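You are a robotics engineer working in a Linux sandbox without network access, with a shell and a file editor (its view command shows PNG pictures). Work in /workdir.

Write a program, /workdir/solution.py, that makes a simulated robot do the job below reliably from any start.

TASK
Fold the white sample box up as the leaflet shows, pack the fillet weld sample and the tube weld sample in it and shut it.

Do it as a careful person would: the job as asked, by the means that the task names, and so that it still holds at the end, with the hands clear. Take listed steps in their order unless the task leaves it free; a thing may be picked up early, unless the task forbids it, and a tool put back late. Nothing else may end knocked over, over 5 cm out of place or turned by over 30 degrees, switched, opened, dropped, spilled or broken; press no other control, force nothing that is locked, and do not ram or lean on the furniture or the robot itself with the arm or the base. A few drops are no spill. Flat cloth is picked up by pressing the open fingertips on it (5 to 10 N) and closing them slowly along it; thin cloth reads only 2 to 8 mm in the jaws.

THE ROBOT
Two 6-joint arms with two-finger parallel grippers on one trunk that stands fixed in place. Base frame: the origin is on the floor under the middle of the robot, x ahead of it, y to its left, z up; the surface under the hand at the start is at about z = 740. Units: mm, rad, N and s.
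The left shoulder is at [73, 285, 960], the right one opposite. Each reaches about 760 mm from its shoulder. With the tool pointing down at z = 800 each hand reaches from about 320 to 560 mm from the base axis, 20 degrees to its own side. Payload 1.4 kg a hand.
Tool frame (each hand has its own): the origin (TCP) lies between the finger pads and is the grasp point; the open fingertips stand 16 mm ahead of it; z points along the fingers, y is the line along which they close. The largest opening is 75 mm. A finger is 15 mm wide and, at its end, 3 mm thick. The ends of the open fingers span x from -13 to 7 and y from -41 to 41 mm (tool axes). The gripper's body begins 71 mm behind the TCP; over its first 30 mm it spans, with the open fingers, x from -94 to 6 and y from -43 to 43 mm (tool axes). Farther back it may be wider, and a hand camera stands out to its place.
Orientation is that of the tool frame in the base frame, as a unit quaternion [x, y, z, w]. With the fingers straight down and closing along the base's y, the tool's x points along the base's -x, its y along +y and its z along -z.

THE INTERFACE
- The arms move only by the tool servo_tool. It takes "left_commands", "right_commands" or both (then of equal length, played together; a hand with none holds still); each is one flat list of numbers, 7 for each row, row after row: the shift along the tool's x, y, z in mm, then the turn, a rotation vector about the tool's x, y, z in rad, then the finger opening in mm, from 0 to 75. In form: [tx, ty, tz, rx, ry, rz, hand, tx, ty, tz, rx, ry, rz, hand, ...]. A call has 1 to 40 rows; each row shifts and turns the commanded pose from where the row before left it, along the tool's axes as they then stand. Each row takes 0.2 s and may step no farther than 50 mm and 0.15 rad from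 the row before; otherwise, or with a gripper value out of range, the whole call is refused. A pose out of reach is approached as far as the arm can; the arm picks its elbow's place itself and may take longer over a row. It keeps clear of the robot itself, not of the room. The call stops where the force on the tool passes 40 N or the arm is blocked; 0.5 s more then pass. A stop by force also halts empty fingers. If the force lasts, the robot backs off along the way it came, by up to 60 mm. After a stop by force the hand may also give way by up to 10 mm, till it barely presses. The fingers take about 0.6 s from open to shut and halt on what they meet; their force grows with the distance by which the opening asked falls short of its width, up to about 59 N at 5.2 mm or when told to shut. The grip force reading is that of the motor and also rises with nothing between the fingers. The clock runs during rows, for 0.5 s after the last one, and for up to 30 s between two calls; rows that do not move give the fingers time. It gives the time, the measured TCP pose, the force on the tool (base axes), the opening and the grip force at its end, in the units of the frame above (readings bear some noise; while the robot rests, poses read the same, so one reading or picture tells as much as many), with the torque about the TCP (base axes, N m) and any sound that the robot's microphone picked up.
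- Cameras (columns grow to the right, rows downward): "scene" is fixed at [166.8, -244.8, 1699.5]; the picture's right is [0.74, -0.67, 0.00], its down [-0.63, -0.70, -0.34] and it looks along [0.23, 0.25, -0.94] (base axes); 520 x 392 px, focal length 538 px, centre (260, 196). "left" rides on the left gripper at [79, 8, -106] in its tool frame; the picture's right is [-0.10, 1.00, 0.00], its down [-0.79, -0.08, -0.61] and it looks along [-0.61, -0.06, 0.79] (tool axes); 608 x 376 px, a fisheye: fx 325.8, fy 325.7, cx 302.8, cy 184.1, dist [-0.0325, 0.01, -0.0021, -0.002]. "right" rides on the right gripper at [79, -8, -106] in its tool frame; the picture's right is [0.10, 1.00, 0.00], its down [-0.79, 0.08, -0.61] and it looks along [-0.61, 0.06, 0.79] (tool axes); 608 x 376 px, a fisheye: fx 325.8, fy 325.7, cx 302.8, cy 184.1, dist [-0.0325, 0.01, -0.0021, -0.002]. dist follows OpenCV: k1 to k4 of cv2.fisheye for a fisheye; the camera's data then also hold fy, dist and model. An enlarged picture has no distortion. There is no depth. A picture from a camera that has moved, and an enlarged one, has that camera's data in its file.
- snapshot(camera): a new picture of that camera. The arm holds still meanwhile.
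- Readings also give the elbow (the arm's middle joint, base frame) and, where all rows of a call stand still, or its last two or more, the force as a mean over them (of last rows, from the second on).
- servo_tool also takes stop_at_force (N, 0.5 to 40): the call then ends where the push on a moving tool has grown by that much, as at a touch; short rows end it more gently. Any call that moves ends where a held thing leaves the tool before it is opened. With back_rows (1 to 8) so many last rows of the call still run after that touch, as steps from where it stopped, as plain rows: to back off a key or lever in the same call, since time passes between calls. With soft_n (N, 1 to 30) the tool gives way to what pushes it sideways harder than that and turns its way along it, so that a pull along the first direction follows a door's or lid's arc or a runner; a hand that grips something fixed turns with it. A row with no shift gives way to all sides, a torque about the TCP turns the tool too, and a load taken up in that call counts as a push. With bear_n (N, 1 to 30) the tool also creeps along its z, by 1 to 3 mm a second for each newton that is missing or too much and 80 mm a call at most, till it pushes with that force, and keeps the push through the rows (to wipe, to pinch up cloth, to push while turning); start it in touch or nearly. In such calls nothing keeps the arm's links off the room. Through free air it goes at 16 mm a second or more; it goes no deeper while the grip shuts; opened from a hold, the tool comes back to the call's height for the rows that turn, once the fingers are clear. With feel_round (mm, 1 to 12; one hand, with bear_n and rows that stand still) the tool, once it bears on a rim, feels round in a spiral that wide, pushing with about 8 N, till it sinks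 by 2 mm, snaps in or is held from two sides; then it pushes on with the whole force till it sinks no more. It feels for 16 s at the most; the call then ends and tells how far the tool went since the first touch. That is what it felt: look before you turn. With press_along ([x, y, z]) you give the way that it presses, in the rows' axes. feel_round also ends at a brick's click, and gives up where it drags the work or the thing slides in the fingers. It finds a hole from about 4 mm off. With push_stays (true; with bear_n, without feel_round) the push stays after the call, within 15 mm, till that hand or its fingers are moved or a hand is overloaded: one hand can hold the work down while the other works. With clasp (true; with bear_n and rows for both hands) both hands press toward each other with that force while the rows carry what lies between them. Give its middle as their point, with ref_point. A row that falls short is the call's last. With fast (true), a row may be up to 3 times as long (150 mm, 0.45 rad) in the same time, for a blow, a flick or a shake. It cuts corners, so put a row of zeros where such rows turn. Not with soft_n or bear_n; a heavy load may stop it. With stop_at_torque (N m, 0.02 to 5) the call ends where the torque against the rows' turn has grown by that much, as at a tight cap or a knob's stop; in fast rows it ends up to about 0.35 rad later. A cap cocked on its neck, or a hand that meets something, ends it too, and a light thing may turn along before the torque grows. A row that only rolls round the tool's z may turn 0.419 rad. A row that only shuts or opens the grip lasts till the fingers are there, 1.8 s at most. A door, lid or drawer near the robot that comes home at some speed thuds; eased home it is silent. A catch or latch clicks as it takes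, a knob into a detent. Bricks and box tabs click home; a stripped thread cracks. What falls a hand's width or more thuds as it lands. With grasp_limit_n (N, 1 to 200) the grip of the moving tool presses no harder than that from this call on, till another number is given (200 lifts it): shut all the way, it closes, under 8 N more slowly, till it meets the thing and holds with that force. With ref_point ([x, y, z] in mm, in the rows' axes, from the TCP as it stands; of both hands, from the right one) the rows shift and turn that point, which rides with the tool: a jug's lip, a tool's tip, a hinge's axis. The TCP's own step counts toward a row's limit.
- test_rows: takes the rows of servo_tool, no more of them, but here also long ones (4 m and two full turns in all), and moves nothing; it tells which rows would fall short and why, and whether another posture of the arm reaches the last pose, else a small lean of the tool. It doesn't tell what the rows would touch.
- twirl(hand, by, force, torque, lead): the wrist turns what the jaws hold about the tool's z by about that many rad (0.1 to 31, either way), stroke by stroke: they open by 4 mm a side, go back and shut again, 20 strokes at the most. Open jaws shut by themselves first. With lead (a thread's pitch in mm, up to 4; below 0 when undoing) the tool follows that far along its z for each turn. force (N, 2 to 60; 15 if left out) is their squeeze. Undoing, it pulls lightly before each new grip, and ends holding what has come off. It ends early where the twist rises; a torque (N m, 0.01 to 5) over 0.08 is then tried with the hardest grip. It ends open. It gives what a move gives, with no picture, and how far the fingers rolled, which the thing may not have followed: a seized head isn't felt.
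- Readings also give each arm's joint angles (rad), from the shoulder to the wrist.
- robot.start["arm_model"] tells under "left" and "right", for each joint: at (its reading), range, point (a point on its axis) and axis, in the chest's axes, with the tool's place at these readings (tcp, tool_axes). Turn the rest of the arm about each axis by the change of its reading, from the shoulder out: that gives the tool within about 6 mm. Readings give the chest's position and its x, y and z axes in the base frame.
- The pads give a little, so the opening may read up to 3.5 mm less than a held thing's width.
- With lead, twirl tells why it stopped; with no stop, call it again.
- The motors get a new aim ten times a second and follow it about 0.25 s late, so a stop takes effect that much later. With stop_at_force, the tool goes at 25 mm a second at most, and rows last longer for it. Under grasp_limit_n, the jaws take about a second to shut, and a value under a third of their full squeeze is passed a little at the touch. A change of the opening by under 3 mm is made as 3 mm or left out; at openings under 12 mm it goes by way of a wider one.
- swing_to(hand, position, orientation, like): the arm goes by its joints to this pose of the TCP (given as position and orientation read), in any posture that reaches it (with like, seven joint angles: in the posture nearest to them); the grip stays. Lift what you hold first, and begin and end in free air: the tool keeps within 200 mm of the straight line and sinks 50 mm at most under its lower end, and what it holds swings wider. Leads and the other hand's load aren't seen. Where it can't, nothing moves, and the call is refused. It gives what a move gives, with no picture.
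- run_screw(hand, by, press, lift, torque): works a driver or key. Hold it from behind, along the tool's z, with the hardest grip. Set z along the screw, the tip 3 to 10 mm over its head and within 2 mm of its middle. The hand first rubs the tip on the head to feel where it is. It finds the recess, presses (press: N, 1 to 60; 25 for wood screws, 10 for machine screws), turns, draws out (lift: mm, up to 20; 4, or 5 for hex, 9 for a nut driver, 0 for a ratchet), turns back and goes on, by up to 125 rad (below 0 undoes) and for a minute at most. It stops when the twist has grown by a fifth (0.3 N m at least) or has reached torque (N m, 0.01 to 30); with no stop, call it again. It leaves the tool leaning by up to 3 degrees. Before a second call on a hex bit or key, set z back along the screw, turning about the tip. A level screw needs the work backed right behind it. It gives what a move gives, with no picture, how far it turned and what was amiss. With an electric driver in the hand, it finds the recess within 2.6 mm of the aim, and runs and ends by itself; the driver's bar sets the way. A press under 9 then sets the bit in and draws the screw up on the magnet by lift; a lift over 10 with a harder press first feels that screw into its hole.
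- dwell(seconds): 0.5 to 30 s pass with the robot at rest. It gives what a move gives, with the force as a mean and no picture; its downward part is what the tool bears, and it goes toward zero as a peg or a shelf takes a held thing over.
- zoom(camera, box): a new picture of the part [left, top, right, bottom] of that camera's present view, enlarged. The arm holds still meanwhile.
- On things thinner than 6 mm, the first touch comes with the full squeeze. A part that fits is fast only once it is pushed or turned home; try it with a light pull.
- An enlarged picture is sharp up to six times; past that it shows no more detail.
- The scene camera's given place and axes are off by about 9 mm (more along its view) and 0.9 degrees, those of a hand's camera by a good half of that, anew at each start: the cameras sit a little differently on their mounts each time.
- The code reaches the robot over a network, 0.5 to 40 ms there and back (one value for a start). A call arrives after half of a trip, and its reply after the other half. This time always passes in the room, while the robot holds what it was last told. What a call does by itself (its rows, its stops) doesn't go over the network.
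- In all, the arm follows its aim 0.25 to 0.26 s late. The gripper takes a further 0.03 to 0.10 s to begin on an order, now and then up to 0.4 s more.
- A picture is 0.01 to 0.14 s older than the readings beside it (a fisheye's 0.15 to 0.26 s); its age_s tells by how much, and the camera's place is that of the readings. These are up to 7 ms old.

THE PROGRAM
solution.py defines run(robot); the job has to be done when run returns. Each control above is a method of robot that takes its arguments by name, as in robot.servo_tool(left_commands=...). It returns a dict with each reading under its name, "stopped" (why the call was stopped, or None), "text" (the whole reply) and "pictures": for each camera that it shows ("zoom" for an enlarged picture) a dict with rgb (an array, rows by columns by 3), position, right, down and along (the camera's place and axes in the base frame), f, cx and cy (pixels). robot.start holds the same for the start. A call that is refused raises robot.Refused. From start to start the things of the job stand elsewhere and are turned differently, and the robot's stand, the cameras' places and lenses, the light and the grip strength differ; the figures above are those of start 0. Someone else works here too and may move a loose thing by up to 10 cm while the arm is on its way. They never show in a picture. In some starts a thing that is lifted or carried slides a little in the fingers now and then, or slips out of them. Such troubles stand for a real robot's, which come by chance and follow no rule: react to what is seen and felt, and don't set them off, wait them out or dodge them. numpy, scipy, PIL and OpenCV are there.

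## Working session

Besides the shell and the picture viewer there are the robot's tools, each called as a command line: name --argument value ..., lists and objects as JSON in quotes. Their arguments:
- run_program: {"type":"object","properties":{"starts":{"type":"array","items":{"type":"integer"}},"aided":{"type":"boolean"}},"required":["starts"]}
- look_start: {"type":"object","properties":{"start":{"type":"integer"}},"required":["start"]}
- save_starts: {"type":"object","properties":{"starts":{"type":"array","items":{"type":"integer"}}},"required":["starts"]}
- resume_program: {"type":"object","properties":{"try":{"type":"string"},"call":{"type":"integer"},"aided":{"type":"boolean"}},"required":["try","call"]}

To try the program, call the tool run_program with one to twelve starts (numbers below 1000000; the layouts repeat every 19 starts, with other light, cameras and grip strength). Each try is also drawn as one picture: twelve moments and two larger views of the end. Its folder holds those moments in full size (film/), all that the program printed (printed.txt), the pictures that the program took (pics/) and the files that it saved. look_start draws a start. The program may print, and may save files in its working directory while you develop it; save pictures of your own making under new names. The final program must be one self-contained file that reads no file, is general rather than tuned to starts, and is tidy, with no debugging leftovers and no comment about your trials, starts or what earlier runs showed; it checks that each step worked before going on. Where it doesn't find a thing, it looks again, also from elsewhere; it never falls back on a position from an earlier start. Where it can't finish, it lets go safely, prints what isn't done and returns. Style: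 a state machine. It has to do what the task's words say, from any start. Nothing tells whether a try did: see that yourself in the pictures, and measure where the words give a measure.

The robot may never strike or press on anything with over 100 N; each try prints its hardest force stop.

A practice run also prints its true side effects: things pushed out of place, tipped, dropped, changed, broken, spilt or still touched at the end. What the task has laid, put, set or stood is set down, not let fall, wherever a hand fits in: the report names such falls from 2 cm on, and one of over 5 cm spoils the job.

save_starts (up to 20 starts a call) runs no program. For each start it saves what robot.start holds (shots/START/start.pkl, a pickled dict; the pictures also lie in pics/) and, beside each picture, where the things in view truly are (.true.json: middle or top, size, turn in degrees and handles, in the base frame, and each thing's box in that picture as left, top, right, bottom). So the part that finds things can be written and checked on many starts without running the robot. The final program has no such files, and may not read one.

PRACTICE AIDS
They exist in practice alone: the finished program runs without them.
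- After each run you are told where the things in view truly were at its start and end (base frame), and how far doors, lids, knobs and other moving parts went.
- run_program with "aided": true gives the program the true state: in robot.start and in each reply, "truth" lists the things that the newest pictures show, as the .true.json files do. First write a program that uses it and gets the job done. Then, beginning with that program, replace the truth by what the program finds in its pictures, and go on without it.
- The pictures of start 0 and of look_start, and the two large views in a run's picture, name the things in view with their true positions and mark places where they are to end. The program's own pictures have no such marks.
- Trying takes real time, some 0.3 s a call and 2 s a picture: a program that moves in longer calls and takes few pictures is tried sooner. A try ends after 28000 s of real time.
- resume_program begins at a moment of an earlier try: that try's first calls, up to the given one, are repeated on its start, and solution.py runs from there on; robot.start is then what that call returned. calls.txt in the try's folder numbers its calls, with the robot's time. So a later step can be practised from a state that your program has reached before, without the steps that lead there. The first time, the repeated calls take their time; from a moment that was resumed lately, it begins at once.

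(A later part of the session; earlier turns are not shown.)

```bash
cd /workdir && ls && wc -l src/*.py && cat exp9.py && cat mk.sh last.sh
```

```text
exp1.py
exp2.py
exp3.py
exp4.py
exp5.py
exp6.py
exp7.py
exp8.py
exp9.py
fake.py
geo.py
last.sh
mk.sh
mont.py
pics
rect.py
rect2.py
runs
shots
solution.py
src
start0
t1.py
t10.py
t11.py
t12.py
t13.py
t14.py
t15.py
t16.py
t17.py
t18.py
t2.py
t3.py
t4.py
t5.py
t6.py
t7.py
t8.py
t9.py
tmp
top.py
viz.py
why.py
  126 src/a_base.py
  160 src/b_rig.py
   88 src/c_model.py
  179 src/d_fit.py
  155 src/dev.py
  247 src/e_world.py
  120 src/f_plan.py
  305 src/g_crew.py
  149 src/h_strokes.py
 1529 total


def run(robot):
    c, w, rig = restore(robot, '040/roll')
    rig.move('right', Way(pose(p=45 * UP) @ rig.goal['right'])); sync(w); A = w.angles
    s = c.prepare(Job(roll_strokes(A['front'], A['top'] + A['inner']), [(x, y, y / 100) for x in (-35, 0, 35) for y in (15, 35, 55)], FRONT.panels + ['front ear+', 'front ear-'], [{'front': 90}, {'front': 90, 'top': 90}]))
    for way in s.ways[12:14]: way.push = way.push - 5 * UP
    guided(c, s, last=15, first=1, finger=np.sign(s.ways[0].T[1, 1]))
    ckpt(c, 'pinch', T=s.ways[14].T); T = s.ways[14].T
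    for op, push in ((4, 0), (0, 0), (0, 10), (0, 20)):
        c.perform('right', [Way(T, op, -push * UP)], rest=4); tip(w, 'right', 'sq %d %d %.0f' % (op, push, rig.squeeze['right']))
    keep(w, 'right', ''); shot(w, (0, -70, 30), 110)
    ckpt(c, 'squeezed', T=T)
    for op, z in ((0, 0), (16, 0), (30, 0), (30, 70)):
        c.perform('right', [Way(pose(p=z * UP) @ T, op)], rest=3); tip(w, 'right', 'open %d' % op)
    keep(w, 'right', ''); shot(w, (0, -70, 30), 110); ckpt(c, 'open')
#!/bin/bash
cd /workdir; cat src/[a-y]_*.py src/dev.py "$@" > solution.py; echo "run = guard(run)" >> solution.py; python3 -c "import ast;ast.parse(open('solution.py').read())"
#!/bin/bash
# usage: last.sh [grep pattern for pics] [cols] [scale] [n last]
cd /workdir; R=$(ls -d runs/*|tail -1); cat $R/log.txt | cut -c1-${W:-260}; tail -5 $R/printed.txt
[ -n "$1" ] && python3 mont.py tmp/a.png ${2:-3} ${3:-0.85} $(ls $R/pics/*.png | grep -E "$1" | tail -${4:-9})
```

View /workdir/tmp/a.png

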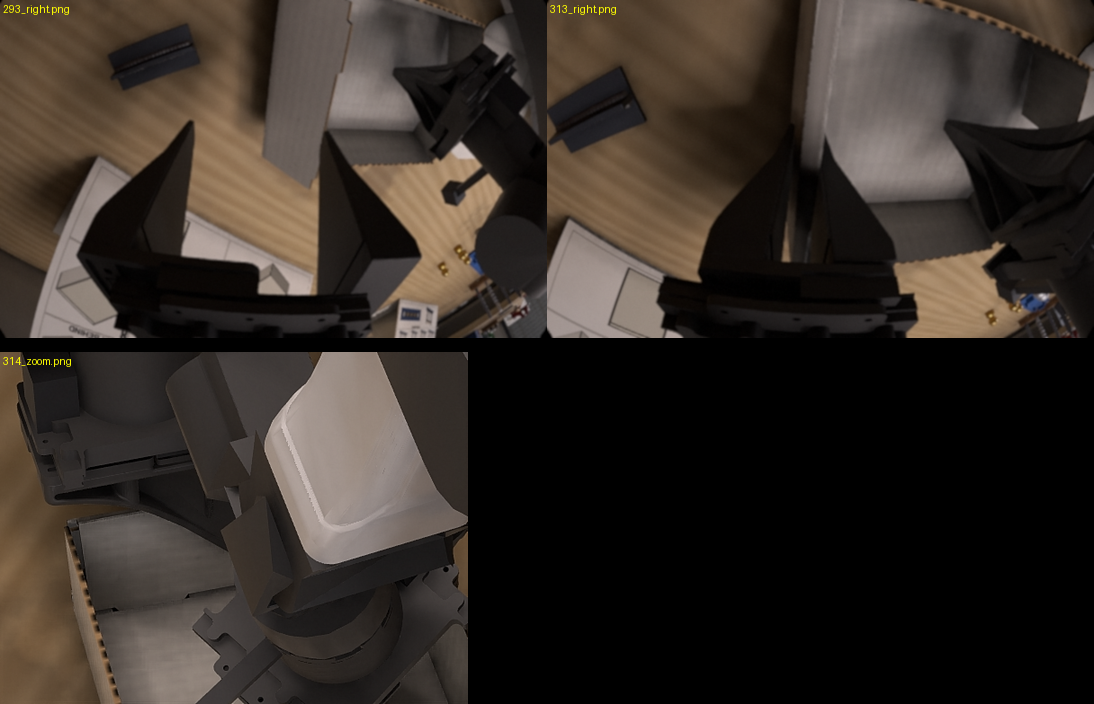

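```bash
cd /workdir && cat src/a_base.py src/b_rig.py src/c_model.py
```

```text
import copy
import itertools
import math
import numpy as np
import cv2
from scipy.spatial.transform import Rotation

UP = np.array([0.0, 0.0, 1.0])


def unit(v):
    v = np.asarray(v, float)
    return v / np.linalg.norm(v)


def dot(a, b):
    return np.sum(a * b, -1)


def cross(a, b):
    a, b = np.asarray(a, float), np.asarray(b, float)
    return a[..., [1, 2, 0]] * b[..., [2, 0, 1]] - a[..., [2, 0, 1]] * b[..., [1, 2, 0]]


def level(azimuth):
    return np.stack([np.cos(azimuth), np.sin(azimuth), 0.0 * azimuth], -1)


def tipped(out, angle):
    """Straight up, tipped toward out by an angle."""
    angle = np.asarray(angle)[..., None]
    return out * np.sin(angle) + UP * np.cos(angle)


def rot(vec):
    return cv2.Rodrigues(np.asarray(vec, float))[0]


def about(axis, degrees):
    return rot(np.asarray(axis, float) * math.radians(degrees))


def rotvec(R):
    return Rotation.from_matrix(R).as_rotvec()


def pose(R=None, p=(0, 0, 0)):
    T = np.eye(4)
    if R is not None:
        T[:3, :3] = R
    T[:3, 3] = p
    return T


def inv(T):
    return pose(T[:3, :3].T, -T[:3, :3].T @ T[:3, 3])


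def apply(T, P):
    return np.asarray(P, float) @ T[:3, :3].T + T[:3, 3]


def aim(along, closing):
    """Tool orientation with the fingers along one direction, closing along the other."""
    z = unit(along)
    y = unit(np.asarray(closing, float) - z * np.dot(closing, z))
    return np.column_stack([cross(y, z), y, z])


def blend(A, B, s):
    turn = rotvec(A[:3, :3].T @ B[:3, :3])
    return pose(A[:3, :3] @ rot(s * turn), A[:3, 3] + s * (B[:3, 3] - A[:3, 3]))


def wrap(a):
    return (a + math.pi) % (2 * math.pi) - math.pi


SIDE = {'left': 1.0, 'right': -1.0}
JOINT_LOW = np.array([-2.583, -1.536, 0.035, -1.536, 0.035, -2.059])
JOINT_HIGH = np.array([3.019, 2.059, 3.054, 1.536, 3.107, 2.059])
ROOT = np.array([60.0, 300.0, 960.0])
SHOULDER, UPPER_ARM, FOREARM, FOREARM_BEND, WRIST, HAND, CRANK = 20.0, 264.0, 252.25, 0.2402, 74.0, 166.35, 44.1


def joints_for(hand, T):
    """The six joint angles for tool poses, and how many mm of stretch the arm has left."""
    s, x, z = SIDE[hand], T[..., :3, 0], T[..., :3, 2]
    knuckle = T[..., :3, 3] - HAND * z - CRANK * x - ROOT * [1, s, 1]
    azimuth = np.arctan2(knuckle[..., 1], knuckle[..., 0])
    out, across = level(azimuth), level(azimuth + math.pi / 2)
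    pitch = np.arctan2(dot(z, out), z[..., 2]) % (2 * math.pi)
    r = dot(knuckle, out) - SHOULDER - WRIST * np.sin(pitch)
    h = knuckle[..., 2] - WRIST * np.cos(pitch)
    d = np.hypot(r, h)
    bend = np.arccos(np.clip((d * d - UPPER_ARM ** 2 - FOREARM ** 2) / (2 * UPPER_ARM * FOREARM), -1, 1))
    shoulder = np.arctan2(r, h) - np.arctan2(FOREARM * np.sin(bend), UPPER_ARM + FOREARM * np.cos(bend))
    elbow = bend + FOREARM_BEND
    ahead = tipped(out, pitch + math.pi / 2)
    roll = np.arctan2(dot(x, cross(z, ahead)), dot(x, ahead))
    yaw = math.pi / 2 + s * np.arcsin(np.clip(dot(z, across), -1, 1))
    return np.stack([-s * azimuth, shoulder, elbow, pitch - shoulder - elbow, yaw, -s * roll], -1), UPPER_ARM + FOREARM - d


def arm_at(hand, q):
    """For joint angles: the tool's pose, points on the six joint axes, and their directions."""
    s = SIDE[hand]
    out, across = level(-s * q[..., 0]), level(math.pi / 2 - s * q[..., 0])
    root = ROOT * [1, s, 1] + 0 * out
    shoulder = root + SHOULDER * out
    elbow = shoulder + UPPER_ARM * tipped(out, q[..., 1])
    wrist = elbow + FOREARM * tipped(out, q[..., 1] + q[..., 2] - FOREARM_BEND)
    pitch = q[..., 1:4].sum(-1)
    link, ahead = tipped(out, pitch), tipped(out, pitch + math.pi / 2)
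    knuckle = wrist + WRIST * link
    z = link * np.sin(q[..., 4:5]) - s * across * np.cos(q[..., 4:5])
    x = ahead * np.cos(q[..., 5:]) - s * cross(z, ahead) * np.sin(q[..., 5:])
    T = np.zeros(q.shape[:-1] + (4, 4))
    T[..., :3, :] = np.stack([x, cross(z, x), z, knuckle + HAND * z + CRANK * x], -1)
    T[..., 3, 3] = 1
    return (T, np.stack([root, shoulder, elbow, wrist, knuckle, knuckle], -2),
            np.stack([-s * UP + 0 * out, across, across, across, -s * ahead, -s * z], -2))


def joint_axes(hand, T):
    return arm_at(hand, joints_for(hand, T)[0])[1:]


HANDS = ('left', 'right')
# How far each joint comes to rest behind its command, going down and going up.
LAG_LOW = np.radians([-0.22, -0.75, -0.75, -0.15, -0.25, -0.45])
LAG_HIGH = np.radians([0.22, 0.75, 0.30, 0.45, 0.25, 0.45])
LAG_GAIN = 4.0
STIFFNESS = np.array([80.0, 80.0, 80.0, 10.0, 10.0, 10.0]) * 1000  # N mm / rad
TIP = np.array([-1.5, 0.0, 16.5])
NO_PUSH = np.zeros(3)


class Trouble(Exception):
    """A step cannot be done as planned."""


class Way:
    """A stop on a hand's way: tool pose, finger opening, the force to put on the world, and mm a row to get there."""

    def __init__(self, T, opening=None, push=NO_PUSH, pace=30.0):
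        self.T, self.opening, self.push, self.pace = T, opening, np.asarray(push, float), pace


def turned_about(point, vec):
    R = rot(vec)
    return pose(R, point - R @ point)


def tip_jacobian(hand, q):
    T, points, axes = arm_at(hand, q)
    tip = T[..., :3, :3] @ TIP + T[..., :3, 3]
    return cross(axes, tip[..., None, :] - points)


def loaded(hand, q, push):
    """The joint command that makes the fingertips push with a force while the joints stand at q."""
    return q + dot(tip_jacobian(hand, q), push[..., None, :]) / STIFFNESS


def spare_turn(q):
    """How far the joints are from their ends, in half degrees, which weigh like mm of clearance."""
    return 2 * np.degrees(np.minimum(q - JOINT_LOW, JOINT_HIGH - q)).min(-1)


def spare_reach(hand, T):
    q, stretch = joints_for(hand, T)
    return np.minimum(2 * stretch, spare_turn(q))


class Rig:
    """The two arms, driven by absolute poses in terms of their readings, with the joints' friction led."""

    def __init__(self, robot):
        self.robot = robot
        self.at, self.force, self.torque, self.width, self.squeeze, self.joints = {}, {}, {}, {}, {}, {}
        self.read(robot.start)
        self.goal = {h: self.at[h].copy() for h in HANDS}
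        self.cmd = {h: self.at[h].copy() for h in HANDS}
        self.lead = {h: np.zeros(6) for h in HANDS}
        self.trim = {h: np.zeros(6) for h in HANDS}
        self.push = {h: NO_PUSH for h in HANDS}
        self.opening = {h: float(self.width[h]) for h in HANDS}

    def read(self, reply):
        self.reply = reply
        for h in HANDS:
            if h + '_position' in reply:
                self.at[h] = pose(Rotation.from_quat(reply[h + '_orientation']).as_matrix(), reply[h + '_position'])
                self.force[h] = np.array(reply[h + '_force'], float)
                self.torque[h] = np.array(reply[h + '_torque'], float)
                self.width[h] = reply[h + '_width']
                self.squeeze[h] = reply[h + '_gripper_force']
                self.joints[h] = np.delete(reply[h + '_joint angles'], 2)

    def row(self, hand, way):
        q = joints_for(hand, way.T)[0]
        change = wrap(q - joints_for(hand, self.goal[hand])[0])
        self.lead[hand] = np.clip(self.lead[hand] + LAG_GAIN * change, LAG_LOW, LAG_HIGH)
        self.trim[hand] = self.trim[hand] * math.exp(-np.abs(change).max() / 0.5)
        step = inv(self.cmd[hand]) @ arm_at(hand, loaded(hand, q, way.push) + self.lead[hand] + self.trim[hand])[0]
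        shift, turn = step[:3, 3], rotvec(step[:3, :3])
        shift = shift * min(1.0, 49.5 / max(np.linalg.norm(shift), 1e-9))
        turn = turn * min(1.0, 0.149 / max(np.linalg.norm(turn), 1e-9))
        self.cmd[hand] = self.cmd[hand] @ pose(rot(turn), shift)
        self.goal[hand], self.opening[hand], self.push[hand] = way.T.copy(), way.opening, way.push
        return [float(v) for v in (*shift, *turn, min(75.0, max(0.0, way.opening)))]

    def play(self, tracks, rest=1, **options):
        """Plays rows given as {hand: [Way, ...]}; returns why it stopped, or None."""
        for h, track in tracks.items():
            if min(spare_reach(h, way.T) for way in track) < 2:
                raise Trouble(f'the {h} hand cannot reach')
        count = max(len(t) for t in tracks.values()) + rest
        for first in range(0, count, 40):
            span = range(first, min(first + 40, count))
            commands = {h + '_commands': [v for i in span for v in self.row(h, track[min(i, len(track) - 1)])]
                        for h, track in tracks.items()}
            self.read(self.robot.servo_tool(**commands, **options))
            short = [h for h in tracks if f'{h} hand out of reach' in self.reply['text']]
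            for h in HANDS if self.reply['stopped'] else short:
                self.lose_track(h)
            if self.reply['stopped'] or short:
                return self.reply['stopped'] or 'out of reach'
        return None

    def lose_track(self, hand):
        """The robot has put its own command in place of ours: start again from the readings."""
        self.goal[hand], self.push[hand], self.trim[hand] = self.at[hand].copy(), NO_PUSH, np.zeros(6)
        self.cmd[hand] = arm_at(hand, joints_for(hand, self.at[hand])[0] + self.lead[hand])[0]

    def track(self, hand, ways):
        """Rows from the last goal through these stops."""
        rows = []
        last = Way(self.goal[hand], self.opening[hand], self.push[hand])
        for way in ways:
            opening = last.opening if way.opening is None else way.opening
            shift = np.linalg.norm(way.T[:3, 3] - last.T[:3, 3]) + abs(opening - last.opening) / 2
            angle = np.linalg.norm(rotvec(last.T[:3, :3].T @ way.T[:3, :3]))
            n = math.ceil(max(1, shift / way.pace, angle / 0.12, np.linalg.norm(way.push - last.push) / 2.5))
            rows += [Way(blend(last.T, way.T, s), last.opening + s * (opening - last.opening), last.push + s * (way.push - last.push))
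                     for s in np.arange(1, n + 1) / n]
            last = rows[-1]
        return rows

    def move(self, hand, *ways, rest=1, **options):
        return self.play({hand: self.track(hand, ways)}, rest, **options)

    def felt(self, hand):
        """The force that the fingertips put on the world, from how far the joints are held off their command."""
        q = joints_for(hand, self.at[hand])[0]
        off = wrap(joints_for(hand, self.cmd[hand])[0] - q) - self.lead[hand]
        doubt = (LAG_HIGH - LAG_LOW) / 2
        return np.linalg.lstsq(tip_jacobian(hand, q) / (STIFFNESS * doubt)[:, None], off / doubt, rcond=None)[0]

    def miss(self, hand):
        return self.goal[hand][:3, 3] - self.at[hand][:3, 3]

    def settle(self, hand, within=1.0, tries=3):
        """In free air, takes out what friction has left between the goal and the readings."""
        for _ in range(tries):
            goal, miss = self.goal[hand], np.linalg.norm(self.miss(hand))
            if miss > 6 or np.linalg.norm(rotvec(goal[:3, :3].T @ self.at[hand][:3, :3])) > 0.03:
                self.lose_track(hand)
                self.move(hand, Way(goal))
                continue
            if miss < within:
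                break
            error = wrap(joints_for(hand, self.goal[hand])[0] - joints_for(hand, self.at[hand])[0])
            lead = np.clip(self.lead[hand] + LAG_GAIN * error, LAG_LOW, LAG_HIGH)
            self.trim[hand] = self.trim[hand] + 0.8 * error * (np.abs(lead - self.lead[hand]) < np.abs(error))
            self.lead[hand] = lead
            self.move(hand, Way(self.goal[hand]))

    def snap(self, camera):
        self.reply = self.robot.snapshot(camera=camera)
        return self.reply['pictures'][camera]

    def zoom(self, camera, box):
        self.reply = self.robot.zoom(camera=camera, box=[int(v) for v in box])
        return self.reply['pictures']['zoom']


TABLE = 740.0
CARD = 3.0


def mirrored(points):
    return [(-x, y) for x, y in points]


def flipped(points):
    return [(x, -y) for x, y in points]


def whole(half):
    return half + mirrored(half)[::-1]


SIDE_SHAPE = [(76.5, -78.2), (135.0, -78.2), (135.0, 78.2), (76.5, 78.2)]
EAR_SHAPE = [(79.7, 78.2), (132.7, 78.2), (132.7, 118.0), (122.5, 137.4), (79.7, 137.4)]
WING_SHAPE = [(72.0, 145.2), (82.0, 147.2), (92.0, 153.7), (102.0, 165.0), (112.0, 180.0), (122.3, 200.0), (122.3, 266.0), (72.0, 285.5)]
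# name: (parent, a point of the crease, its axis, the outline on the flat blank)
PANELS = {
    'base': (None, None, None, whole([(76.5, -81.5), (76.5, 81.5)])),
    'side+': ('base', (76.5, 0), (0, -1), SIDE_SHAPE),
    'side-': ('base', (-76.5, 0), (0, 1), mirrored(SIDE_SHAPE)),
    'back ear+': ('side+', (0, 78.2), (1, 0), EAR_SHAPE),
    'back ear-': ('side-', (0, 78.2), (1, 0), mirrored(EAR_SHAPE)),
    'front ear+': ('side+', (0, -78.2), (-1, 0), flipped(EAR_SHAPE)),
    'front ear-': ('side-', (0, -78.2), (-1, 0), flipped(mirrored(EAR_SHAPE))),
    'front': ('base', (0, -81.5), (-1, 0), whole([(78.0, -139.8), (78.0, -81.5)])),
    'top': ('front', (0, -139.8), (-1, 0), whole([(74.0, -146.5), (74.0, -139.8)])),
    'inner': ('top', (0, -146.5), (-1, 0), whole([(71.0, -202.0), (74.0, -146.5)])),
    'back': ('base', (0, 81.5), (1, 0), whole([(76.5, 81.5), (76.5, 139.8)])),
    'lid': ('back', (0, 139.8), (1, 0), whole([(72.0, 139.8), (72.0, 293.0)])),
    'wing+': ('lid', (72.0, 0), (0, -1), WING_SHAPE),
    'wing-': ('lid', (-72.0, 0), (0, 1), mirrored(WING_SHAPE)),
    'flap': ('lid', (0, 293.0), (1, 0), whole([(67.0, 293.0), (55.5, 341.5)])),
}


def panel_poses(angles):
    """Where each panel of the flat blank (mid-plane at z = 0) lies in the box frame, for crease angles in degrees."""
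    poses = {}
    for name, (parent, point, axis, _) in PANELS.items():
        if parent is None:
            poses[name] = pose(p=(0, 0, CARD / 2))
        else:
            R = rot(np.array([*axis, 0.0]) * math.radians(angles.get(name, 0.0)))
            p = np.array([*point, 0.0])
            poses[name] = poses[parent] @ pose(R, p - R @ p)
    return poses


class Camera:
    """A picture with its lens."""

    def __init__(self, picture):
        self.rgb = np.asarray(picture['rgb'])
        axes = np.column_stack([picture['right'], picture['down'], picture['along']])
        u, _, vt = np.linalg.svd(axes)
        self.T = pose(u @ vt, picture['position'])
        self.f = np.array([picture['f'], picture.get('fy', picture['f'])], float)
        self.centre = np.array([picture['cx'], picture['cy']], float) - 0.5
        self.dist = np.asarray(picture['dist'], float) if picture.get('model') == 'fisheye' else None
        self.size = np.array(self.rgb.shape[1::-1])

    def pixels(self, P):
        """Pixels of points given in the camera's frame."""
        if self.dist is None:
            return self.centre + self.f * P[..., :2] / np.maximum(P[..., 2:], 1e-3)
        r = np.maximum(np.hypot(P[..., 0], P[..., 1]), 1e-9)
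        t = np.minimum(np.arctan2(r, P[..., 2]), 1.4)
        k, s = self.dist, t * t
        return self.centre + self.f * P[..., :2] * (t * (1 + s * (k[0] + s * (k[1] + s * (k[2] + s * k[3])))) / r)[..., None]

    def rays(self, uv):
        """Unit rays, in the camera's frame, through pixels."""
        m = (np.asarray(uv, float) - self.centre) / self.f
        if self.dist is None:
            d = np.concatenate([m, np.ones_like(m[..., :1])], -1)
            return d / np.linalg.norm(d, axis=-1, keepdims=True)
        r = np.maximum(np.linalg.norm(m, axis=-1), 1e-9)
        t, k = r.copy(), self.dist
        for _ in range(8):
            s = t * t
            t = r / (1 + s * (k[0] + s * (k[1] + s * (k[2] + s * k[3]))))
        return np.concatenate([m * (np.sin(t) / r)[..., None], np.cos(t)[..., None]], -1)
```

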